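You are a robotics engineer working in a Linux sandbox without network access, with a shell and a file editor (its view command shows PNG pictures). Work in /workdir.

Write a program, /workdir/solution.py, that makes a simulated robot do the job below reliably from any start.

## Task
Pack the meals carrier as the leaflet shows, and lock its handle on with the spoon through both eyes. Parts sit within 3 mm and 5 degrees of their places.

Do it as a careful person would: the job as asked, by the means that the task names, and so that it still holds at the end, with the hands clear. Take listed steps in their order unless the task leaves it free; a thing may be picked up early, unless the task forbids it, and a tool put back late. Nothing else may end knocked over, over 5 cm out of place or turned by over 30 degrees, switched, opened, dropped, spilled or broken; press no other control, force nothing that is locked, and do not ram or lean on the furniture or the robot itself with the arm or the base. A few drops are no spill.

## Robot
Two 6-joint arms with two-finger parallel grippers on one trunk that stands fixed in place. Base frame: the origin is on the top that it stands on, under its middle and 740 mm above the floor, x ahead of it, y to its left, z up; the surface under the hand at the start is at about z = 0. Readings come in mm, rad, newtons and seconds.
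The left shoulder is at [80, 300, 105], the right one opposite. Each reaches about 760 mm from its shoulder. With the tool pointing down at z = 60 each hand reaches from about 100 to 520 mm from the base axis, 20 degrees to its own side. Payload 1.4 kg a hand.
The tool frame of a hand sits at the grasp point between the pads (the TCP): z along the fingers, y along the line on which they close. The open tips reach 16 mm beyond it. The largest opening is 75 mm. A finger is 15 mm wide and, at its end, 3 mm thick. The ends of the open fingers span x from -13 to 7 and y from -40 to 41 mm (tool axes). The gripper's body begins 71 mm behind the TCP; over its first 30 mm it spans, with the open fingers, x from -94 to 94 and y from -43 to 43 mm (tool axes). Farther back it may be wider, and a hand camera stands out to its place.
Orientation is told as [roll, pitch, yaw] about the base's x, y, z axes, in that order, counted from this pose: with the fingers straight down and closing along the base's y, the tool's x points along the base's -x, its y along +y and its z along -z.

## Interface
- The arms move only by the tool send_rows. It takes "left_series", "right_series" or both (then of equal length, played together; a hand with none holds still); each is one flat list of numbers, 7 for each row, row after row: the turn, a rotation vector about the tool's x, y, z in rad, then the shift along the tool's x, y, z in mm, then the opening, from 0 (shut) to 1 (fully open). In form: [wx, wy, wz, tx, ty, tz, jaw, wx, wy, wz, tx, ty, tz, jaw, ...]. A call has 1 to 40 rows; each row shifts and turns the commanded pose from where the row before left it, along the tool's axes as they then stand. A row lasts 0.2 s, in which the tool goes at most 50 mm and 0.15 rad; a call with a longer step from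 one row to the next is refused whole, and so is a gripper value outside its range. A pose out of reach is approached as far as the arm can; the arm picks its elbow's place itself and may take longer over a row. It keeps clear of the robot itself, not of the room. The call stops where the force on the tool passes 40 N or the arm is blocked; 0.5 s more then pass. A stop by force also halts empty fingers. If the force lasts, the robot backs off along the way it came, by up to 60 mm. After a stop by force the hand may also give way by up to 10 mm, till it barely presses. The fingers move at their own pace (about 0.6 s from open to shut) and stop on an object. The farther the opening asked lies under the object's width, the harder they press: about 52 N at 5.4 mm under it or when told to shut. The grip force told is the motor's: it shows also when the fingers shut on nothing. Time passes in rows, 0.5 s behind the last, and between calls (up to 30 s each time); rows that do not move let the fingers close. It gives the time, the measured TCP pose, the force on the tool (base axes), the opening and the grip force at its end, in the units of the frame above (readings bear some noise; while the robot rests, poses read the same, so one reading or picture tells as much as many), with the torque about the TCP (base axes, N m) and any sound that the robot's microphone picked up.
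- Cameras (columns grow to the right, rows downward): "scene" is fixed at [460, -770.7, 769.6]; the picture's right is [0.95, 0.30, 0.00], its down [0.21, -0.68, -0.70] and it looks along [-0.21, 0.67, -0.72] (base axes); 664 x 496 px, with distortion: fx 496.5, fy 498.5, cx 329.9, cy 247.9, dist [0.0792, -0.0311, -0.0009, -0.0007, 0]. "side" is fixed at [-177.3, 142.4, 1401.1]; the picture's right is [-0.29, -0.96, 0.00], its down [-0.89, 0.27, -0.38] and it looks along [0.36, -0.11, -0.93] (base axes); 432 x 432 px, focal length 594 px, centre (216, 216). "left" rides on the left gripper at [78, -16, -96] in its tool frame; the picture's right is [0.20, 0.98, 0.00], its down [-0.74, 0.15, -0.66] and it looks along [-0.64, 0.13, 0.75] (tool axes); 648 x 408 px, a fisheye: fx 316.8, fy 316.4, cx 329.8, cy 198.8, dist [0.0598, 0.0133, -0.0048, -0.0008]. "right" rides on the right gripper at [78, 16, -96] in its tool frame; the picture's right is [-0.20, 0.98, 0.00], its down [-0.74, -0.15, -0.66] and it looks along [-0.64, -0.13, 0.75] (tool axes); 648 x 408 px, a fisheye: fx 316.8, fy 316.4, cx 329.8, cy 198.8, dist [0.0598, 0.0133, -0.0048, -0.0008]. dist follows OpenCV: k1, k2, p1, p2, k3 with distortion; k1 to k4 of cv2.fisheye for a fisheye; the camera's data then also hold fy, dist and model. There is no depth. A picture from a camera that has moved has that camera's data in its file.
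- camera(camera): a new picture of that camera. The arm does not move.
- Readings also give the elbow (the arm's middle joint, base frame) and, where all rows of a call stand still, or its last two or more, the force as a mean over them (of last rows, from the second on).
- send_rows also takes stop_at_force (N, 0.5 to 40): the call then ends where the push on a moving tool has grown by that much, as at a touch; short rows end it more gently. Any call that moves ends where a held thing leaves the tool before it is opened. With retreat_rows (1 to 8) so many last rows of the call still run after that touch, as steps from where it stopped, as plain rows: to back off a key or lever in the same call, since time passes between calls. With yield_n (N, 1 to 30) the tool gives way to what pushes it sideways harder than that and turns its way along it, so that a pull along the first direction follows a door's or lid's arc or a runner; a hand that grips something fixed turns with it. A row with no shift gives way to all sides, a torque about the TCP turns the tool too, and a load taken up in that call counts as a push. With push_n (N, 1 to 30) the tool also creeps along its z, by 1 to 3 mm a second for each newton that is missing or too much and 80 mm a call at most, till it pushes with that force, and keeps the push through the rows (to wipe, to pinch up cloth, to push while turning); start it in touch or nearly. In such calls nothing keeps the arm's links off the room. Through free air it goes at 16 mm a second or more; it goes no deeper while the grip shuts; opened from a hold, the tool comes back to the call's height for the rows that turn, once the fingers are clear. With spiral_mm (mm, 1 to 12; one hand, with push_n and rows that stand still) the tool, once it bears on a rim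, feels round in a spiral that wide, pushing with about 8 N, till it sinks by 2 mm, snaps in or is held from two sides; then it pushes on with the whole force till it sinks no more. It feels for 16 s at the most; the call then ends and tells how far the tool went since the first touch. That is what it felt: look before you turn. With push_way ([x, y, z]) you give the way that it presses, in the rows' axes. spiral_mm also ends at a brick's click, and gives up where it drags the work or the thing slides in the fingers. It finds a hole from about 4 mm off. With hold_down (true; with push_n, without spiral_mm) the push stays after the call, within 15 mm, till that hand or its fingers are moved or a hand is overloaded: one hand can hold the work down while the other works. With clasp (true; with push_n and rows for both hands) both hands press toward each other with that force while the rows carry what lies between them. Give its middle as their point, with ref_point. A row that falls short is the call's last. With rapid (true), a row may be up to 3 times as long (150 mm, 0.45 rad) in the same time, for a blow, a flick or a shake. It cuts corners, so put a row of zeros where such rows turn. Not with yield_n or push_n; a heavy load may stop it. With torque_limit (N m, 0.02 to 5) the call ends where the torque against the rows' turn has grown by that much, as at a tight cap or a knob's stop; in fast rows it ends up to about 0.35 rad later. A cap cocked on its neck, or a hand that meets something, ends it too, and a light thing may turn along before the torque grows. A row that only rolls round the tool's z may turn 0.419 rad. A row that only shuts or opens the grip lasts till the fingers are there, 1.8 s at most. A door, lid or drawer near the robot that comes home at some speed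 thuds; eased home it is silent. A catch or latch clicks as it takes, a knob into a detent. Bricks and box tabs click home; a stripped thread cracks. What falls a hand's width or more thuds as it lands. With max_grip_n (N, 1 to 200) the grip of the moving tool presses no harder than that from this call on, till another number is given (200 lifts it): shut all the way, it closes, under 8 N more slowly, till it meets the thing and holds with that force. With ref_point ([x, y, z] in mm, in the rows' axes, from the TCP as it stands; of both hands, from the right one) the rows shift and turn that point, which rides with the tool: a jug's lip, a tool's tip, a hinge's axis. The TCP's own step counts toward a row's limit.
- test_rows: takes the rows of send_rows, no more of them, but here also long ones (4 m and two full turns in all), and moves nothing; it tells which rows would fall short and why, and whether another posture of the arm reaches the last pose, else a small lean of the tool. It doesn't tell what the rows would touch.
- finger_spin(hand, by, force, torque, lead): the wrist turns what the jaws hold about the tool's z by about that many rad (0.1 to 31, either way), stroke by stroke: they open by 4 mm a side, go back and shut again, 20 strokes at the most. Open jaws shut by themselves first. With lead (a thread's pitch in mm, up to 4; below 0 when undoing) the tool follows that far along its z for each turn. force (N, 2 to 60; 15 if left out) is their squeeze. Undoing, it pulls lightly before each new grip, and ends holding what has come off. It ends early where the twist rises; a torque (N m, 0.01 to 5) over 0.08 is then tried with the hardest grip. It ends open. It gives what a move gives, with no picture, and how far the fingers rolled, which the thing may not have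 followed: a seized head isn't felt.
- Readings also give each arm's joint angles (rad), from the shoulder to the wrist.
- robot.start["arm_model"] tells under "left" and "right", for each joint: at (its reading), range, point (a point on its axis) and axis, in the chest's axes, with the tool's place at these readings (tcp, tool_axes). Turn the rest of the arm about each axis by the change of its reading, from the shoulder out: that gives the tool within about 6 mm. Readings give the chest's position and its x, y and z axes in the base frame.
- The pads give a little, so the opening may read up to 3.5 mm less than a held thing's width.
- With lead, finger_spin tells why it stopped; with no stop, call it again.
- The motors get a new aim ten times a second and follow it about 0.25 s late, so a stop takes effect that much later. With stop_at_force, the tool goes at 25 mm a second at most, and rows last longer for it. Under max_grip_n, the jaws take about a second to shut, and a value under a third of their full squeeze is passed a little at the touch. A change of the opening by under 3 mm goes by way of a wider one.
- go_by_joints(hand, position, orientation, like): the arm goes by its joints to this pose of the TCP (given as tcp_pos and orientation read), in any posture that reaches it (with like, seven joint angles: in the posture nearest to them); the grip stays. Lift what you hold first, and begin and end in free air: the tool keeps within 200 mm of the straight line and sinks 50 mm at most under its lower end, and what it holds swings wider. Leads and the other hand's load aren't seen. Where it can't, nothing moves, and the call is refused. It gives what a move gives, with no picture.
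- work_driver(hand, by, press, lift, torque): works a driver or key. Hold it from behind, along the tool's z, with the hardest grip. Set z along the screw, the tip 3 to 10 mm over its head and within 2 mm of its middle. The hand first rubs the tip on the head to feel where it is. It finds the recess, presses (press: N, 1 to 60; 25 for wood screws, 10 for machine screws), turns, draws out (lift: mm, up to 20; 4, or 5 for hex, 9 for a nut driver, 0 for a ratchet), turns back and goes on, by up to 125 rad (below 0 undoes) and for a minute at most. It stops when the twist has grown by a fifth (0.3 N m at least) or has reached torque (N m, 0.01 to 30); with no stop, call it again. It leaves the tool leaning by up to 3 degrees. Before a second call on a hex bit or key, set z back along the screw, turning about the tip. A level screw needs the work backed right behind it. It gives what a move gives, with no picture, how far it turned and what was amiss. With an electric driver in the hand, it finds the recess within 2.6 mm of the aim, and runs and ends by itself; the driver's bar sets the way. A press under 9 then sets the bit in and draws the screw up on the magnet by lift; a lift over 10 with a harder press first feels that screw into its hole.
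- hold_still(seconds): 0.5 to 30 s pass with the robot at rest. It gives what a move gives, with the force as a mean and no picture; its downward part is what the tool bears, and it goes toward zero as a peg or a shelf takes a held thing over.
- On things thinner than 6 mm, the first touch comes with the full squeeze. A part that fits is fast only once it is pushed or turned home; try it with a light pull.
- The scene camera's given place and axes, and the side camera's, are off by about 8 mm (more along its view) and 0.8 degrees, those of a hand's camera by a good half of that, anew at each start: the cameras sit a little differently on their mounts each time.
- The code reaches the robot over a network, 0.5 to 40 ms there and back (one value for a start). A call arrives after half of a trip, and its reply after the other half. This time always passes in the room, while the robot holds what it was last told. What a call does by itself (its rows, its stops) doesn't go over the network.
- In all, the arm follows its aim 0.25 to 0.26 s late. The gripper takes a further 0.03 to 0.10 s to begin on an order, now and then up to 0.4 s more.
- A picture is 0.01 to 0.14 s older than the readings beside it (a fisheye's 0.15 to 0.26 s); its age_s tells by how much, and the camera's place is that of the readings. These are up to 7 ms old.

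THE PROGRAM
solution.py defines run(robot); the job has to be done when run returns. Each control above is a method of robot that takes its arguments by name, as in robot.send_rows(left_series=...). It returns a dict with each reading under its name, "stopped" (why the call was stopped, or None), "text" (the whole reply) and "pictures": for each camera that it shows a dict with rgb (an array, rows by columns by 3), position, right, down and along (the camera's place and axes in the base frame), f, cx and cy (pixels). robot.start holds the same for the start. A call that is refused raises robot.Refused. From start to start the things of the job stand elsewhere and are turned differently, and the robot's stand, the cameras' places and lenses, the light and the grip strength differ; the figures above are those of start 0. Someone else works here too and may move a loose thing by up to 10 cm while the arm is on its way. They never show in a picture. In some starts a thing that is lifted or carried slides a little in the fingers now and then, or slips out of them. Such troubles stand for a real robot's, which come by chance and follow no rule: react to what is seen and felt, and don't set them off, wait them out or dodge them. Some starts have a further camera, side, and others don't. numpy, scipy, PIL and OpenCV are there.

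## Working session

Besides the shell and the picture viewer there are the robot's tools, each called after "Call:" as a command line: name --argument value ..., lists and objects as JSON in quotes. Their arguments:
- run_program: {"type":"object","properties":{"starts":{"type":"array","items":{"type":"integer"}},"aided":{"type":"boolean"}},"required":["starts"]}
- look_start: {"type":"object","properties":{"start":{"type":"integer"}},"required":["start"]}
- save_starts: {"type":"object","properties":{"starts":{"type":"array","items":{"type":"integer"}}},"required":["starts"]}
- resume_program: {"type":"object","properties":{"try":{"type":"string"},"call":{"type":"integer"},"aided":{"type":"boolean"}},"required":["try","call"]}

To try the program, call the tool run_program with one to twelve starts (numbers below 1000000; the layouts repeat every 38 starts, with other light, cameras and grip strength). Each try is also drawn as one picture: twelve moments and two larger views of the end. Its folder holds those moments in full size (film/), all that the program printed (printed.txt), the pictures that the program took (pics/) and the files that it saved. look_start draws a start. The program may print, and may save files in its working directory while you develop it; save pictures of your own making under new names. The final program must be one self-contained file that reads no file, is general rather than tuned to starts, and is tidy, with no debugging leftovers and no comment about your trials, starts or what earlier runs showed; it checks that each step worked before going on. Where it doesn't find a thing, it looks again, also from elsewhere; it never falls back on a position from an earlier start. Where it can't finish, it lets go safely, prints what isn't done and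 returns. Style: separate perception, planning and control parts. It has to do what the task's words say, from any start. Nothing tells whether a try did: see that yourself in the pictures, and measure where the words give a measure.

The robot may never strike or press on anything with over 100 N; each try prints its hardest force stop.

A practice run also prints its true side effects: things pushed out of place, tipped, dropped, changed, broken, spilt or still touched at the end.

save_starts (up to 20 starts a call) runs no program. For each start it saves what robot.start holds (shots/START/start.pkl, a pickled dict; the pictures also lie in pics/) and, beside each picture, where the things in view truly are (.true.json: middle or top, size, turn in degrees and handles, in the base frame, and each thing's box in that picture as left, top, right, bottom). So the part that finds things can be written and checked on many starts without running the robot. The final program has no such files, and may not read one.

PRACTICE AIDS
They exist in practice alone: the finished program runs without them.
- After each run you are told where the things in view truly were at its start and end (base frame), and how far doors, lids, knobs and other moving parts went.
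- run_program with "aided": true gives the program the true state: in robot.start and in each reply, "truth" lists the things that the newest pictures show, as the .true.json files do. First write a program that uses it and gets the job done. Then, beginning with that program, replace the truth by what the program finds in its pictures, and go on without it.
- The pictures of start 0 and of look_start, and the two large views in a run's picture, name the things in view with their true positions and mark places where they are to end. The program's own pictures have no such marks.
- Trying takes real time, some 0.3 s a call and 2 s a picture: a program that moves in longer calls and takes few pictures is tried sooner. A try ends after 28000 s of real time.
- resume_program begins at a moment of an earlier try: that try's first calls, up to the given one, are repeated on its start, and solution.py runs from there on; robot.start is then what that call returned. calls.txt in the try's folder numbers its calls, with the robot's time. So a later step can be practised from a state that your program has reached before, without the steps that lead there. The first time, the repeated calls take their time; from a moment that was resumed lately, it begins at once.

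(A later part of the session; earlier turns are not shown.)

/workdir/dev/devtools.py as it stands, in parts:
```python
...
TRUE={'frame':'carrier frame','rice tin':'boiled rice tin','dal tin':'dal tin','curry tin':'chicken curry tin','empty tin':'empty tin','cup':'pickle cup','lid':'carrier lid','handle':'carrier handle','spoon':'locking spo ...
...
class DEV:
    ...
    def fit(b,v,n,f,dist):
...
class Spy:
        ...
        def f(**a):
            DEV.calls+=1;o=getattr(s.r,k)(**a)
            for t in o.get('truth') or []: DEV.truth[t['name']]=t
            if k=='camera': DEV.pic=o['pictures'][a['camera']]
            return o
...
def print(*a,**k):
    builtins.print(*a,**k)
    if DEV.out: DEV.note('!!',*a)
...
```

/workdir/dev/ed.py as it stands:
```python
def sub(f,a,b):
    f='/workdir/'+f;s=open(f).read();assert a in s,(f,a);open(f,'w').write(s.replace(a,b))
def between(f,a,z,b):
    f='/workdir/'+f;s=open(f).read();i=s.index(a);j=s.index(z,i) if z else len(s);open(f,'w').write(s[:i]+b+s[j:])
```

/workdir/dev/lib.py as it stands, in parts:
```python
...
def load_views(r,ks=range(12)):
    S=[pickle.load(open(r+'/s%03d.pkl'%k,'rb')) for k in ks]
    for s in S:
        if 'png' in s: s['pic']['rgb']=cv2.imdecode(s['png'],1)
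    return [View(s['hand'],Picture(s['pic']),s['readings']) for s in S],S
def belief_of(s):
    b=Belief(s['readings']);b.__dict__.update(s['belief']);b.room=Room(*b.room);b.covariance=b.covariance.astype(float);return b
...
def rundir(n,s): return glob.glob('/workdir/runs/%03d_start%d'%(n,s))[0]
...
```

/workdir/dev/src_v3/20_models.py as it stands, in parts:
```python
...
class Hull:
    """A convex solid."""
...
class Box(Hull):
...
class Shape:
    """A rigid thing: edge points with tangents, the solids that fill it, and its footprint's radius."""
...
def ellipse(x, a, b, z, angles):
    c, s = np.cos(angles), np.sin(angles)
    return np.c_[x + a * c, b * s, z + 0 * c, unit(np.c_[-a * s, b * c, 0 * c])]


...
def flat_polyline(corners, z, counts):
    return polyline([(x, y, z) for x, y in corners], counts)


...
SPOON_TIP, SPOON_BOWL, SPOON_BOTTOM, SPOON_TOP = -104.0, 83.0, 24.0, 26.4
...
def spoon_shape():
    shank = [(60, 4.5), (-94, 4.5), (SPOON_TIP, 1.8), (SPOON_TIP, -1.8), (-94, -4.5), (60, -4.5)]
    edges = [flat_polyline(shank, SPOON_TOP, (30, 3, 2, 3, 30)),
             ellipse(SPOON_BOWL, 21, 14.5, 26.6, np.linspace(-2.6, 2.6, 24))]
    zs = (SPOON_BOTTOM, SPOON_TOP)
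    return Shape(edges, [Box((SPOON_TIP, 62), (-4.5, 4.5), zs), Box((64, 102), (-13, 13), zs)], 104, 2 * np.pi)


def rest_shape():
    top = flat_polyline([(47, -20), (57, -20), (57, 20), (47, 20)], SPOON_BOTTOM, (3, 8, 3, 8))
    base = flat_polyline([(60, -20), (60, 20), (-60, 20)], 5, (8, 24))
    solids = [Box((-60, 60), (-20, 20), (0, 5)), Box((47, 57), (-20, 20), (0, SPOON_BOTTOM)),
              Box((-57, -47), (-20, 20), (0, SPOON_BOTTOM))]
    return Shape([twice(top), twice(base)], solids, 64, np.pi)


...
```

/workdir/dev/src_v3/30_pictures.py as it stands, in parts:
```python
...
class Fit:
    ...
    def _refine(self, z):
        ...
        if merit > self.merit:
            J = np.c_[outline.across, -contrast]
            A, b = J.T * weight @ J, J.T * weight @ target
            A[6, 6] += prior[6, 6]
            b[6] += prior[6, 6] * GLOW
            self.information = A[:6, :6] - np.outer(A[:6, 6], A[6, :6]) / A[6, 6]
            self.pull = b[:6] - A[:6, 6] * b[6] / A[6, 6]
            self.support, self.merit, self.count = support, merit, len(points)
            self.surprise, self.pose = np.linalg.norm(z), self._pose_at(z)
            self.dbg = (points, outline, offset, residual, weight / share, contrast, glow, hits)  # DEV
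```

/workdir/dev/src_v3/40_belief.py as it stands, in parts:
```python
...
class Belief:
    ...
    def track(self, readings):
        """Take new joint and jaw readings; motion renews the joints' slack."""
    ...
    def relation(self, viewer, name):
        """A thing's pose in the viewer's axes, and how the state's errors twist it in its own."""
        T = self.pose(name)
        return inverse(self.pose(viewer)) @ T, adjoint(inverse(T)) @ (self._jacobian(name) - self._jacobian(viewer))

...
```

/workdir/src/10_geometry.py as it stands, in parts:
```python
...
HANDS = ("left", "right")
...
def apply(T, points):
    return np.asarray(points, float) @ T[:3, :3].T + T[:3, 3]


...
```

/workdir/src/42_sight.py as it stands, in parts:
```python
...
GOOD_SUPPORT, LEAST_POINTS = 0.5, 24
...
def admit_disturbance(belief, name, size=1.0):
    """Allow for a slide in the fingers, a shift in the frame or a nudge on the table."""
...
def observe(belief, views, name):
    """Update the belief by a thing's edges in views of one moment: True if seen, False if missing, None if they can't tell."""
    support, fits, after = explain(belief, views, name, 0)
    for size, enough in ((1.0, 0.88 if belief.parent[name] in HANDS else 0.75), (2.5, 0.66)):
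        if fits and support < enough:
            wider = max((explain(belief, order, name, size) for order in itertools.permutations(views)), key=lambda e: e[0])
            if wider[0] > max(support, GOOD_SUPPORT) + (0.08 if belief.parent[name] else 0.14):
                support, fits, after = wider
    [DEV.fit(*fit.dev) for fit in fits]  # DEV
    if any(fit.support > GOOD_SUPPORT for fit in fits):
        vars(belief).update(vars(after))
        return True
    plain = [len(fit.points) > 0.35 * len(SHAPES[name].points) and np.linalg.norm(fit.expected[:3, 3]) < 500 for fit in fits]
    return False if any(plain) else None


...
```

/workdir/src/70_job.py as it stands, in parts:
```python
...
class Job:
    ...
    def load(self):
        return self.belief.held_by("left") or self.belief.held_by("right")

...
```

```bash
cd /workdir && export OMP_NUM_THREADS=1 OPENBLAS_NUM_THREADS=1 && python - <<'E'
exec(open('/workdir/dev/ed.py').read())
between('src/20_models.py','    edges = [flat_polyline(shank','def rest_shape','''    zs = (SPOON_BOTTOM, SPOON_TOP)
    edges = [flat_polyline(shank, z, (24, 3, 2, 3, 24)) for z in zs]
    edges.append(ellipse(SPOON_BOWL, 21, 14.5, 26.6, np.linspace(-2.6, 2.6, 24)))
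    return Shape(edges, [Hull([(x, y, z) for x, y in shank for z in zs]), Box((64, 102), (-13, 13), zs)], 104, 2 * np.pi)


''')
sub('src/42_sight.py','''            if wider[0] > max(support, GOOD_SUPPORT) + (0.08 if belief.parent[name] else 0.14):''','''            chance_gain = max(0.08 if belief.parent[name] else 0.14, 12 / sum(len(fit.points) for fit in fits))
            if wider[0] > max(support + chance_gain, GOOD_SUPPORT + 0.1):''')
E
cat > dev/replay.py <<'E'
exec(open('/workdir/dev/lib.py').read())
DEV.quiet=True
def replay(r,name='spoon',show=True,last=999):
    n=len(glob.glob(r+'/s*.pkl'));S=[pickle.load(open(r+'/s%03d.pkl'%k,'rb')) for k in range(n)]
    k=next(k for k in range(n) if S[k]['belief']['parent'].get(name) in HANDS);b=belief_of(S[k]);out=[];k0=k
    while k<min(n,k0+last):
        ks=[k,k+1] if k+1<n and S[k+1]['call']==S[k]['call']+1 else [k]
        V,_=load_views(r,ks);s=S[k];p=s['belief']['parent'].get(name)
        if p!=b.parent[name]: b=belief_of(s)
        b.track(V[0].readings);F=[];DEV.fit=lambda b,v,n,f,d:F.append('%s%d:%.2f/%.1f%s'%(v.hand[0],f.count,f.support,getattr(f,'surprise',0),'D'*int(d))) if n==name else 0
        for x in (name,'frame'): admit_disturbance(b,x,.12)
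        for x in (name,'frame'): observe(b,V,x)
        T=b.relation('frame',name)[0];t=S[ks[-1]]['truth'];ts=t[TRUE[name]]
        if show and abs(T[0,3])<175 and abs(T[1,3])<30: print(k,int(s['t']),str(p)[0],' '.join(F),'tip',apply(T,(-104,0,25.2)).round(1),'bowl',apply(T,(83,0,25.2))[1:].round(1),'true',ts['foot_top_z'],ts['tilt'])
        k+=len(ks)
if __name__=='__main__':
    for st in sys.argv[3:]: print('--',st);replay(rundir(int(sys.argv[1]),int(st)),last=int(sys.argv[2]))
E
python dev/replay.py 19 32 46 44 47; sed -i 's/^/ /' /dev/null; dev/tr 19 50 980 | cut -c1-80 | grep -v "== ck" | head -40 | tr '\n' ';'
```

```text
-- 46
154 1076 r r66:0.72/0.4 l72:0.80/2.3 tip [-64.8  -0.4 203.4] bowl [ -0.4 204. ] true [197.0, 205.0] 1
156 1080 r r69:0.74/0.6 l75:0.78/0.9 tip [-64.6  -1.2 201.5] bowl [ -1.3 203.7] true [196.0, 205.0] 1
158 1085 r r66:0.73/1.8 l75:0.77/1.4 tip [-63.9   0.5 207.2] bowl [  0.  204.9] true [198.0, 206.0] 1
160 1106 r r49:0.70/1.0 l80:0.57/2.0 tip [ 53.4   0.2 207.5] bowl [ -1.4 204.1] true [197.0, 206.0] 1
162 1111 r l72:0.69/1.0D r48:0.69/3.9D tip [ 54.7  -2.5 200.5] bowl [  1.6 205.3] true [196.0, 207.0] 2
164 1115 r r47:0.71/1.3 l80:0.73/2.6 tip [ 53.8  -0.8 201.3] bowl [  1.3 205.3] true [196.0, 207.0] 1
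166 1120 r r48:0.70/1.6 l68:0.71/2.7 tip [ 55.7  -0.8 200.6] bowl [  0.4 205.4] true [195.0, 207.0] 1
168 1128 r r41:0.76/2.1 l82:0.75/2.6 tip [ 52.4   2.1 201.8] bowl [  0.5 204.5] true [197.0, 205.0] 0
170 1136 r r52:0.71/1.4 l81:0.69/1.8 tip [ 52.4   1.7 202.5] bowl [  0.6 204. ] true [197.0, 205.0] 1
174 1168 r r64:0.71/1.0 l53:0.92/1.1 tip [-64.6  -0.3 204.8] bowl [  0.2 204.9] true [198.0, 207.0] 2
176 1187 r r51:0.67/1.4 l84:0.72/2.8 tip [ 53.2  -0.1 206.4] bowl [ -0.9 205.6] true [198.0, 207.0] 2
178 1193 r r49:0.70/1.6 l81:0.68/1.4 tip [ 51.5   0.6 202.9] bowl [  2.  204.8] true [196.0, 207.0] 2
180 1197 r r51:0.68/2.0 l85:0.62/1.9 tip [ 52.6  -0.5 206.6] bowl [ -1.1 204.7] true [196.0, 207.0] 2
182 1202 r r48:0.62/1.1 l83:0.63/1.1 tip [ 53.6   0.3 206.6] bowl [  0.6 206.4] true [196.0, 209.0] 2
-- 44
119 866 r r72:0.72/1.3 l49:0.97/3.0 tip [-63.1   1.  206.2] bowl [  0.7 205.1] true [199.0, 207.0] 1
121 871 r r70:0.69/1.4 l50:0.97/1.7 tip [-63.3  -1.4 206.9] bowl [ -1.6 206.1] true [200.0, 208.0] 1
123 876 r r67:0.69/1.7 l47:0.97/4.0 tip [-63.8   1.3 205.6] bowl [  1.2 204.4] true [198.0, 206.0] 2
125 884 r r73:0.75/2.1 l50:0.98/2.3 tip [-65.9   1.4 201.8] bowl [  5.6 204.3] true [196.0, 206.0] 2
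127 888 r r74:0.73/1.0 l50:0.98/0.8 tip [-63.6  -0.1 204.1] bowl [  0.3 204.6] true [198.0, 206.0] 2
129 910 r r48:0.67/3.1 l59:0.72/2.8 tip [ 55.1  -1.4 206. ] bowl [  0.1 203.9] true [196.0, 207.0] 2
131 915 r r47:0.60/2.1 l56:0.62/1.1 tip [ 54.7  -0.4 206.9] bowl [  0.5 204.2] true [195.0, 207.0] 2
133 920 r r57:0.60/1.3 l58:0.62/1.2 tip [ 55.   -0.8 206.6] bowl [ -0.3 204.1] true [195.0, 208.0] 2
135 924 r r58:0.57/1.8 l59:0.62/1.6 tip [ 54.5  -0.2 206.9] bowl [  0.1 204.9] true [195.0, 208.0] 2
137 930 r r48:0.59/1.3 l60:0.66/0.9 tip [ 55.    0.2 207.1] bowl [ -0.1 204.7] true [195.0, 208.0] 2
139 934 r r55:0.58/0.9 l56:0.65/0.9 tip [ 54.8  -0.3 206.7] bowl [ -0.2 204.6] true [195.0, 207.0] 1
143 969 r r72:0.73/1.2 l50:0.95/1.0 tip [-64.   -0.6 203.1] bowl [  0.8 204.3] true [197.0, 206.0] 2
145 974 r r71:0.73/0.7 l45:0.97/1.2 tip [-68.   -1.4 201.1] bowl [ -0. 204.] true [195.0, 206.0] 2
147 979 r r71:0.70/1.0 l50:0.96/1.5 tip [-63.8   0.3 206.7] bowl [ -0.4 205.4] true [199.0, 208.0] 2
-- 47
140 1014 r r60:0.82/1.2 l54:0.96/2.0 tip [ 63.5  -0.1 203. ] bowl [  0.5 203.9] true [197.0, 206.0] 2
142 1020 r r57:0.82/0.3 l53:0.97/0.5 tip [ 63.6   0.8 205.2] bowl [  0.1 205.9] true [199.0, 208.0] 2
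144 1037 r r51:0.75/0.9 l81:0.74/1.3 tip [-53.7   0.2 202.7] bowl [ -1.3 204.4] true [196.0, 206.0] 3
146 1041 r r49:0.73/0.8 l80:0.75/0.8 tip [-52.5   0.8 203.1] bowl [  0.1 203.8] true [197.0, 205.0] 2
148 1046 r r48:0.75/0.4 l83:0.77/0.7 tip [-54.    0.3 202.8] bowl [ -0.8 204.2] true [197.0, 206.0] 2
150 1050 r r46:0.71/0.3 l84:0.69/1.0 tip [-52.8  -0.2 205.1] bowl [ -0.5 205.2] true [198.0, 207.0] 2
152 1057 r r43:0.56/1.1 l77:0.74/0.7 tip [-84.    0.5 202.3] bowl [  0.3 204.3] true [197.0, 206.0] 2
156 1091 r r59:0.81/1.4 l57:0.95/1.4 tip [ 65.5  -3.8 204.3] bowl [ -1.  205.4] true [199.0, 207.0] 1
158 1095 r r58:0.82/1.1 l56:0.96/2.0 tip [ 65.7   0.2 203.5] bowl [ -0.9 205.6] true [198.0, 207.0] 2
160 1103 r r61:0.76/0.6 l57:0.96/1.2 tip [ 67.1   0.4 204.8] bowl [  1.5 205. ] true [199.0, 207.0] 2
162 1124 r r48:0.71/1.5 l43:0.83/2.7 tip [-52.5  -1.5 203. ] bowl [ -0.4 204.8] true [197.0, 207.0] 2
164 1128 r r47:0.73/0.8 l44:0.83/1.4 tip [-52.6  -1.1 202.9] bowl [ -1.  203.9] true [197.0, 206.0] 2
166 1136 r r46:0.76/1.0 l46:0.81/1.4 tip [-53.3   0.1 202.7] bowl [ -0.3 203.7] true [197.0, 205.0] 1
168 1140 r r47:0.77/0.9 l43:0.84/1.3 tip [-53.6  -1.  204.3] bowl [ -0.8 204.3] true [198.0, 206.0] 1
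 986 !! Setback: the spoon does not show where it should be; 988 ERRAND spoon seat; 988 cost 0.4;1002 gate [ 3.2 0.6 -0.2] 13;1006 gate [ 3.5 0.8 -2.5] 15;1010 gate [2.9 1.3 1. ] 9;1013 BLOCKED;1017 gate [ 0.9 -5.9 4.2] 44;1023 gate [-0.4 2.4 -0.4] 17;1041 gate [ 1.1 6.5 -1.5] 284;1047 !! Setback: the spoon does not show where it should be;1061 ERRAND spoon seat;1061 cost 0.5;1078 gate [-1. 1.7 -1.3] 65;1082 gate [-1.2 0.9 -0.5] 65;1087 gate [ 0.7 0.2 -0.1] 144;1092 gate [-0.7 -2.1 2.5] 376;1100 gate [-0.6 0.9 9.6] 343;1107 gate [0.7 2.4 9.4] 339;1107 !! Setback: the right hand does not come into line;1120 ERRAND spoon seat;1120 cost inf;1120 !! Setback: there is no way for the spoon as it is held;1122 !! Setback: there is no place to put the spoon down;1123 !! Setback: there is no place to put the spoon down;1125 !! Setback: there is no place to put the spoon down;1126 !! Setback: there is no place to put the spoon down;1127 !! Setback: there is no place to put the spoon down;1129 !! Setback: there is no place to put the spoon down;1133 !! Not packed: spoon;1133 !! END t=1133 real 3425 cpu 387 pics 165 calls 718;sed: couldn't edit /dev/null: not a regular file
```

```bash
cd /workdir && ls && wc -l src/* && cat build.py && ls dev
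```

```text
build.py
dev
pics
runs
shots
solution.py
src
start0
   192 src/10_geometry.py
   245 src/20_models.py
   192 src/30_pictures.py
   201 src/40_belief.py
    94 src/42_sight.py
   191 src/44_finder.py
   241 src/50_planner.py
   200 src/52_grasps.py
   137 src/54_layout.py
   154 src/60_control.py
   323 src/70_job.py
  2170 total
import glob,sys,re
mode=sys.argv[1] if len(sys.argv)>1 else 'dev'
src=''.join(open(f).read().rstrip('\n')+'\n\n\n' for f in sorted(glob.glob('/workdir/src/*.py'))).rstrip('\n')+'\n'
if mode=='final':
    src=''.join(l for l in src.splitlines(True) if not l.rstrip().endswith('# DEV'))
else:
    src+='\n\n'+open('/workdir/dev/devtools.py').read()
    for f in sys.argv[2:]: src+='\n\n'+open(f).read()
open('/workdir/solution.py','w').write(src)
print(mode,len(src.splitlines()),'lines')
a.png
aided.py
aided_maps.pkl
all.txt
b.png
c.png
cam0.py
cams20.pkl
cams5.pkl
d.png
devtools.py
dims.pkl
dims5.pkl
ed.py
exp.py
expl.py
findtest.py
kin.py
leaf.png
leafims.pkl
lib.py
lib0.py
mont.py
o1
o2
off1.py
off2.py
off2b.py
off3.py
off4.py
off_004_start5.pkl
off_006_start20.pkl
replay.py
scenes0.png
scenes12.png
scenes24.png
scenes36.png
seatstat.py
shapes0.py
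sites.py
src_v1
src_v2
src_v3
survey_opt.py
t.py
t2.py
tr
truth.py
```

```bash
cd /workdir && cat src/10_* src/20_*
```

```text
import contextlib
import copy
import functools
import itertools
from collections import namedtuple

import cv2
import numpy as np
from scipy.spatial import ConvexHull
from scipy.spatial.distance import cdist
from scipy.spatial.transform import Rotation

# =============================================================================
# Geometry and kinematics (mm, rad; poses are 4 x 4, twists are shift then turn)
# =============================================================================

HANDS = ("left", "right")
SIDE = {"left": 1, "right": -1}
OTHER = {"left": "right", "right": "left"}
UP = np.array([0.0, 0.0, 1.0])
FINGERS_DOWN = np.diag([-1.0, 1.0, -1.0])
JOINT_LOW = np.array([-2.583, -1.536, 0.035, -1.536, 0.035, -2.059])
JOINT_HIGH = np.array([3.019, 2.059, 3.054, 1.536, 3.107, 2.059])
FULL_GAP = 75.0


def rot(vector):
    return cv2.Rodrigues(np.asarray(vector, float))[0]


def rotvec(R):
    return cv2.Rodrigues(np.ascontiguousarray(R, float))[0].ravel()


def rot_x(a):
    c, s = np.cos(a), np.sin(a)
    return np.array([[1, 0, 0], [0, c, -s], [0, s, c]])


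def rot_y(a):
    c, s = np.cos(a), np.sin(a)
    return np.array([[c, 0, s], [0, 1, 0], [-s, 0, c]])


def rot_z(a):
    c, s = np.cos(a), np.sin(a)
    return np.array([[c, -s, 0], [s, c, 0], [0, 0, 1]])


def pose(R=None, p=(0, 0, 0)):
    T = np.eye(4)
    if R is not None:
        T[:3, :3] = R
    T[:3, 3] = p
    return T


def shift(x=0.0, y=0.0, z=0.0):
    return pose(p=(x, y, z))


def inverse(T):
    return pose(T[:3, :3].T, -T[:3, :3].T @ T[:3, 3])


def apply(T, points):
    return np.asarray(points, float) @ T[:3, :3].T + T[:3, 3]


def unit(v):
    return v / np.maximum(np.linalg.norm(v, axis=-1, keepdims=True), 1e-12)


def wrap(angle, period=2 * np.pi):
    return (angle + period / 2) % period - period / 2


def yaw_of(T):
    return np.arctan2(T[1, 0], T[0, 0])


def tilt_of(T):
    return np.arccos(np.clip(T[2, 2], -1, 1))


def upright(T, height):
    return pose(rot_z(yaw_of(T)), (*T[:2, 3], height))


def skew(v):
    return np.array([[0, -v[2], v[1]], [v[2], 0, -v[0]], [-v[1], v[0], 0]])


def screw_matrix(turn):
    angle, K = max(np.linalg.norm(turn), 1e-4), skew(turn)
    return np.eye(3) + (1 - np.cos(angle)) / angle**2 * K + (angle - np.sin(angle)) / angle**3 * K @ K


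def exp_twist(twist):
    return pose(rot(twist[3:]), screw_matrix(twist[3:]) @ twist[:3])


def log_pose(T):
    turn = rotvec(T[:3, :3])
    return np.r_[np.linalg.solve(screw_matrix(turn), T[:3, 3]), turn]


def adjoint(T):
    A = np.zeros((6, 6))
    A[:3, :3] = A[3:, 3:] = T[:3, :3]
    A[:3, 3:] = skew(T[:3, 3]) @ T[:3, :3]
    return A


def gap_between(A, B):
    """Distance and angle between two poses."""
    cosine = (np.sum(A[:3, :3] * B[:3, :3]) - 1) / 2
    return np.linalg.norm(A[:3, 3] - B[:3, 3]), np.arccos(np.clip(cosine, -1, 1))


def blend(A, B, t):
    R = A[:3, :3] @ rot(t * rotvec(A[:3, :3].T @ B[:3, :3]))
    return pose(R, A[:3, 3] + t * (B[:3, 3] - A[:3, 3]))


def straight(A, B, step, turn=0.1):
    """Poses along the straight way from A (left out) to B."""
    distance, angle = gap_between(A, B)
    count = max(1, int(np.ceil(max(distance / step, angle / turn))))
    return [blend(A, B, k / count) for k in range(1, count + 1)]


def arm_base(hand):
    return np.array([60.0, 300.0 * SIDE[hand], 105.0])


def link_poses(hand, q):
    """Poses of the six links and of the tool."""
    s = SIDE[hand]
    steps = (
        pose(rot_z(-s * q[0]), arm_base(hand)),
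        pose(rot_y(q[1]), (20, 0, 0)),
        pose(rot_y(q[2]), (0, 0, 264)),
        pose(rot_y(q[3]), (-60, 0, 245)),
        pose(rot_x(-s * (q[4] - np.pi / 2)), (0, 0, 74)),
        pose(rot_z(-s * q[5])),
        shift(44, 0, 166.3),
    )
    return list(itertools.accumulate(steps, np.matmul))


def tool_pose(hand, q):
    return link_poses(hand, q)[-1]


def joint_twists(hand, q):
    """Base-frame twist of the tool for a unit turn of each joint (6 x 6)."""
    s, links = SIDE[hand], link_poses(hand, q)
    columns = zip(links, (2, 1, 1, 1, 0, 2), (-s, 1, 1, 1, -s, -s))
    axes = np.array([T[:3, k] * sign for T, k, sign in columns])
    origins = np.array([T[:3, 3] for T in links[:6]])
    return np.hstack([np.cross(origins, axes), axes]).T


def solve_joints(hand, T):
    """Elbow-up joint angles of a tool pose, limits unchecked; None beyond the arm's length."""
    s = SIDE[hand]
    wrist = apply(T, (-44, 0, -166.3)) - arm_base(hand)
    swing = np.arctan2(wrist[1], wrist[0])
    R = rot_z(-swing) @ T[:3, :3]
    lean = -np.arcsin(np.clip(R[1, 2], -1, 1))
    pitch = np.arctan2(R[0, 2], R[2, 2]) % (2 * np.pi)
    roll = yaw_of(rot_x(-lean) @ rot_y(-pitch) @ R)
    out = np.hypot(wrist[0], wrist[1]) - 20 - 74 * np.sin(pitch)
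    up = wrist[2] - 74 * np.cos(pitch)
    upper, fore = 264.0, np.hypot(60, 245)
    cosine = (out**2 + up**2 - upper**2 - fore**2) / (2 * upper * fore)
    if abs(cosine) > 0.99:
        return None
    bend = np.arccos(cosine)
    shoulder = np.arctan2(out, up) - np.arctan2(fore * np.sin(bend), upper + fore * cosine)
    elbow = bend + np.arctan2(60, 245)
    return np.array([-s * swing, shoulder, elbow, pitch - shoulder - elbow, np.pi / 2 - s * lean, -s * roll])


def joint_margin(q):
    """How far a posture is from a joint's limit, from the stretched elbow and from having the wrist over the shoulder."""
    if q is None:
        return -1.0
    upper, fore, hand = np.cumsum(q[1:4])
    wrist_out = 20 + 264 * np.sin(upper) + 245 * np.sin(fore) - 60 * np.cos(fore) + 74 * np.sin(hand)
    return min((q - JOINT_LOW).min(), (JOINT_HIGH - q).min(), (q[2] - 0.45) / 2, (wrist_out - 40) / 300)
# =============================================================================
# Models: the shapes of the parts and of the robot
# =============================================================================

SKIN = 0.2  # solids hide this much less than they fill, so that their own edges stay in view


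class Hull:
    """A convex solid."""

    def __init__(self, corners):
        planes = np.unique(ConvexHull(corners).equations.round(6), axis=0)
        self.normals, self.offsets = planes[:, :3].T, planes[:, 3]

    def distance(self, points):
        return (points @ self.normals + self.offsets).max(-1)

    def hides(self, points, eye):
        rate = (eye - points) @ self.normals + 1e-9
        t = -(points @ self.normals + self.offsets + SKIN) / rate
        return np.where(rate < 0, t, 0).max(1, initial=0) < np.where(rate > 0, t, 1).min(1, initial=1)


class Box(Hull):
    def __init__(self, xs, ys, zs):
        corners = np.array(list(itertools.product(xs, ys, zs)), float)
        super().__init__(corners)
        self.middle, self.half = corners.mean(0), np.ptp(corners, axis=0) / 2

    def distance(self, points):
        excess = np.abs(points - self.middle) - self.half
        return np.linalg.norm(np.maximum(excess, 0), axis=-1) + np.minimum(excess.max(-1), 0)


class Tube:
    """An upright tube, or a full cylinder if it has no bore."""

    def __init__(self, radius, bottom, top, bore=-np.inf):
        self.radius, self.bottom, self.top, self.bore = radius, bottom, top, bore

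    def distance(self, points):
        r, z = np.hypot(points[..., 0], points[..., 1]), points[..., 2]
        a, b = np.maximum(r - self.radius, self.bore - r), np.maximum(z - self.top, self.bottom - z)
        return np.hypot(np.maximum(a, 0), np.maximum(b, 0)) + np.minimum(np.maximum(a, b), 0)

    def hides(self, points, eye):
        ray = eye - points + 1e-9
        ends = (np.array([self.bottom + SKIN, self.top - SKIN]) - points[:, 2:]) / ray[:, 2:]
        first, last = np.clip(np.sort(ends, axis=1), 0, 1).T
        nearest = np.clip(-(points * ray)[:, :2].sum(1) / (ray * ray)[:, :2].sum(1), first, last)
        r = [np.linalg.norm((points + t[:, None] * ray)[:, :2], axis=1) for t in (nearest, first, last)]
        return (first < last) & (r[0] < self.radius - SKIN) & (np.maximum(r[1], r[2]) > self.bore + SKIN)


class Shape:
    """A rigid thing: edge points with tangents, the solids that fill it, and its footprint's radius."""

    def __init__(self, edges, solids, radius, symmetry=0.0):
        edges = np.vstack(edges)
        self.points, self.tangents = edges[:, :3], edges[:, 3:]
        self.solids, self.radius = solids, radius
        self.symmetry = symmetry  # the least turn that leaves it looking the same; 0 if round

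    def distance(self, points):
        return np.min([solid.distance(points) for solid in self.solids], axis=0)

    def hides(self, points, eye):
        return np.any([solid.hides(points, eye) for solid in self.solids], axis=0)


def ellipse(x, a, b, z, angles):
    c, s = np.cos(angles), np.sin(angles)
    return np.c_[x + a * c, b * s, z + 0 * c, unit(np.c_[-a * s, b * c, 0 * c])]


def circle(radius, z, count):
    return ellipse(0, radius, radius, z, np.arange(count) * 2 * np.pi / count)


def polyline(corners, counts):
    """So many edge points on each side; one count more than sides closes the line."""
    corners, sides = np.array(corners, float), []
    for a, b, count in zip(corners, np.roll(corners, -1, 0), counts):
        inset = min(0.3, 1.5 / np.linalg.norm(b - a))
        t = np.linspace(inset, 1 - inset, count)[:, None]
        sides.append(np.c_[a + t * (b - a), np.tile(unit(b - a), (count, 1))])
    return np.vstack(sides)


def flat_polyline(corners, z, counts):
    return polyline([(x, y, z) for x, y in corners], counts)


def twice(edges):
    """The edges and their copy after half a turn."""
    return np.vstack([edges, edges * (-1, -1, 1, -1, -1, 1)])


TIN_RADIUS, TIN_BORE, TIN_HEIGHT, TIN_FOOT = 52.0, 49.65, 47.0, 5.5
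TIN_FLOOR, FOOD_LEVEL, PICKLE_LEVEL = 5.0, 25.0, 20.0
STRAP_INSIDE, STRAP_OUTSIDE, STRAP_TOP = 57.1, 60.1, 221.0
EYE_BOTTOM, EYE_TOP = 202.0, 208.0
SPOON_TIP, SPOON_BOWL, SPOON_BOTTOM, SPOON_TOP = -104.0, 83.0, 24.0, 26.4


def tin_shape(level):
    edges = [circle(TIN_RADIUS, TIN_HEIGHT, 72), circle(TIN_BORE, TIN_HEIGHT, 72), circle(TIN_RADIUS, TIN_FOOT, 36)]
    return Shape(edges, [Tube(TIN_RADIUS, TIN_FOOT, TIN_HEIGHT, TIN_BORE), Tube(TIN_BORE, 0, level)], TIN_RADIUS)


def frame_shape():
    edges, solids = [circle(56, 9.5, 72), circle(50.6, 9.5, 48)], [Tube(56, 0, 9.5, 50.6), Tube(56, 0, 4)]
    strap = [(-10, 10), (-10, 213), (-5, STRAP_TOP), (5, STRAP_TOP), (10, 213), (10, 10)]
    eye = [(-6.2, EYE_BOTTOM), (6.2, EYE_BOTTOM), (6.2, EYE_TOP), (-6.2, EYE_TOP)]
    for x in (STRAP_INSIDE, STRAP_OUTSIDE):
        edges.append(twice(polyline([(x, y, z) for y, z in strap], (24, 3, 3, 3, 24))))
        edges.append(twice(polyline([(x, y, z) for y, z in eye], (4, 2, 4, 2))))
    for xs in ((STRAP_INSIDE, STRAP_OUTSIDE), (-STRAP_INSIDE, -STRAP_OUTSIDE)):
        solids += [Box(xs, (-10, 10), (0, EYE_BOTTOM)), Box(xs, (-6.2, 6.2), (EYE_TOP, STRAP_TOP)),
                   Box(xs, (-10, -6.2), (0, 213)), Box(xs, (6.2, 10), (0, 213))]
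    return Shape(edges, solids, 61, np.pi)


def handle_shape():
    plate = [(10, -38), (10, -16), (70, -16), (70, 16), (10, 16), (10, 38), (-10, 38)]
    slot = [(55.45, -11.4), (61.6, -11.4), (61.6, 11.4), (55.45, 11.4)]
    edges = [twice(flat_polyline(plate, 3, (5, 14, 8, 14, 5, 4))), twice(flat_polyline(slot, 3, (2, 5, 2, 5)))]
    solids = [Box((-70, 70), (-16, 16), (0, 3)), Box((-10, 10), (-38, 38), (0, 3)),
              Box((-8, 8), (-23, 23), (44, 60)), Box((-3, 3), (-35, 35), (48, 56)),
              Box((-3, 3), (30, 37), (0, 52)), Box((-3, 3), (-37, -30), (0, 52))]
    return Shape(edges, solids, 72, np.pi)


def spoon_shape():
    shank = [(60, 4.5), (-94, 4.5), (SPOON_TIP, 1.8), (SPOON_TIP, -1.8), (-94, -4.5), (60, -4.5)]
    zs = (SPOON_BOTTOM, SPOON_TOP)
    edges = [flat_polyline(shank, z, (24, 3, 2, 3, 24)) for z in zs]
    edges.append(ellipse(SPOON_BOWL, 21, 14.5, 26.6, np.linspace(-2.6, 2.6, 24)))
    return Shape(edges, [Hull([(x, y, z) for x, y in shank for z in zs]), Box((64, 102), (-13, 13), zs)], 104, 2 * np.pi)


def rest_shape():
    top = flat_polyline([(47, -20), (57, -20), (57, 20), (47, 20)], SPOON_BOTTOM, (3, 8, 3, 8))
    base = flat_polyline([(60, -20), (60, 20), (-60, 20)], 5, (8, 24))
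    solids = [Box((-60, 60), (-20, 20), (0, 5)), Box((47, 57), (-20, 20), (0, SPOON_BOTTOM)),
              Box((-57, -47), (-20, 20), (0, SPOON_BOTTOM))]
    return Shape([twice(top), twice(base)], solids, 64, np.pi)


def leaflet_shape():
    face = [(-210.4, -96, 5), (210.4, -96, 5), (210.4, 54, 266), (-210.4, 54, 266)]
    stand = [(x, y, 0) for x in (-210.4, 210.4) for y in (-96, 96)]
    return Shape([polyline(face, (50, 40, 50, 40))], [Hull(face + stand)], 232, 2 * np.pi)


SHAPES = {
    "frame": frame_shape(),
    "rice tin": tin_shape(FOOD_LEVEL),
    "dal tin": tin_shape(FOOD_LEVEL),
    "curry tin": tin_shape(FOOD_LEVEL),
    "empty tin": tin_shape(TIN_FLOOR),
    "cup": Shape([circle(23.8, 27, 40), circle(22.9, 27, 40)],
                 [Tube(23.8, 0, 27, 22.9), Tube(23.8, 0, PICKLE_LEVEL)], 24),
    "lid": Shape([circle(53.4, 7.5, 80), circle(18, 24, 28)], [Tube(53.4, 4, 7.5), Tube(18, 0, 24)], 54),
    "handle": handle_shape(),
    "spoon": spoon_shape(),
    "rest": rest_shape(),
    "leaflet": leaflet_shape(),
}
TINS = ("rice tin", "dal tin", "curry tin", "empty tin")
PACKING_ORDER = TINS + ("cup", "lid", "handle", "spoon")
PARTS = ("frame",) + PACKING_ORDER
MAST = Shape([circle(48, 45, 8)], [Tube(54, 0, 140), Tube(34, 0, 1500)], 54)

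# A finger in tool axes, y counted from its pad.
FINGER_OUTLINE = [(8.24, 19.1, -46.15), (8.36, 9.76, -24.15), (8.04, 6.06, -14.15), (8.16, 4.29, -4.15),
                  (8.21, 1.41, 11.35), (7.6, -1.17, 11.35), (-2.66, -1.25, 11.35), (-16.61, -1.15, -4.15),
                  (-34.87, 0.16, -24.15), (-47.55, 1.0, -38.15)]
# Its cross-sections: z, back and front x, thickness.
FINGER_SECTIONS = np.array([(-66, -90, 10, 25), (-50, -88, 10, 24), (-44, -62, 9, 20), (-36, -47, 9, 16),
                            (-22, -35, 9, 11), (-10, -24, 8, 7), (0, -15, 8, 5), (7, -12, 8, 4), (14, -9, 8, 4)])
FINGER = Hull([(x, y, z) for z, back, front, thick in FINGER_SECTIONS
               for x in (back - 1, front + 1.5) for y in (-2.5, thick + 1)])
RAIL = Box((-96, 8), (-48, 48), (-88, -66))


def finger_edges():
    edges = polyline(FINGER_OUTLINE, (8, 4, 4, 5, 3, 4, 6, 6, 4)) + (0, FULL_GAP / 2, 0, 0, 0, 0)
    edges = np.vstack([edges, edges * (1, -1, 1, 1, -1, 1)])
    return edges[:, :3], edges[:, 3:]


def gripper_hides(points, eye, gap):
    """Which points, in tool axes, the fingers and their rail hide from an eye."""
    hidden = RAIL.hides(points, eye)
    for mirror in ((1, 1, 1), (1, -1, 1)):
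        hidden |= FINGER.hides(points * mirror - (0, gap / 2, 0), eye * mirror - (0, gap / 2, 0))
    return hidden


def camera_mount(hand):
    s = SIDE[hand]
    axes = [[0.2029 * s, 0.9792, 0], [-0.7386, 0.1531 * s, -0.6565], [-0.6428, 0.1332 * s, 0.7544]]
    return pose(rot(rotvec(np.transpose(axes))), (78.2, -16.2 * s, -96.7))


# Balls are rows of x, y, z and radius.
FINGER_BALLS = np.array([(x, thick / 2, z, thick / 2) for z, back, front, thick in FINGER_SECTIONS
                         for x in np.linspace(back + thick / 2, front - thick / 2, 4)])
LINK_BALLS = (
    np.array([(0, 0, -60, 50), (20, 0, 0, 50)]),
    np.array([(0, 0, z, 36) for z in (55, 100, 145, 190)] + [(0, 0, 230, 44), (0, 0, 264, 48)]),
    np.array([(-50, 0, 40, 46)] + [(-60, 0, z, 36) for z in (80, 120, 160, 200)] + [(-60, 0, 245, 44)]),
    np.array([(-50, 0, 25, 34), (-45, 0, 74, 36), (-80, 0, 74, 36)]),
    np.array([(0, 0, 0, 38), (0, 0, 35, 33), (0, 0, 60, 32)]),
)
RAIL_BALLS = np.array([(x, y, -78, 9) for x in np.linspace(-87, -7, 7) for y in np.linspace(-36, 36, 6)])
CAMERA_BALLS = np.array([(86, -18, -106, 22)] + [(x, -0.18 * (x + 15), -111, 8) for x in range(-10, 70, 12)])


def moved_balls(T, balls):
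    return np.concatenate([apply(T, balls[:, :3]), balls[:, 3:]], axis=1)


def finger_balls(tool, gap):
    balls = FINGER_BALLS + (0, gap / 2, 0, 0)
    return moved_balls(tool, np.vstack([balls, balls * (1, -1, 1, 1)]))


def palm_balls(hand, tool):
    return moved_balls(tool, np.vstack([RAIL_BALLS, CAMERA_BALLS * (1, SIDE[hand], 1, 1)]))


def link_balls(links):
    return np.vstack([moved_balls(T, balls) for T, balls in zip(links, LINK_BALLS)])


def balls_hide(balls, points, eye):
    ray, centres = points - eye, balls[:, :3] - eye
    length = np.linalg.norm(ray, axis=1, keepdims=True)
    ahead = ray @ centres.T / length
    t = np.clip(ahead, 0, length)
    return ((centres**2).sum(1) - 2 * t * ahead + t**2 < balls[:, 3] ** 2).any(1)
```

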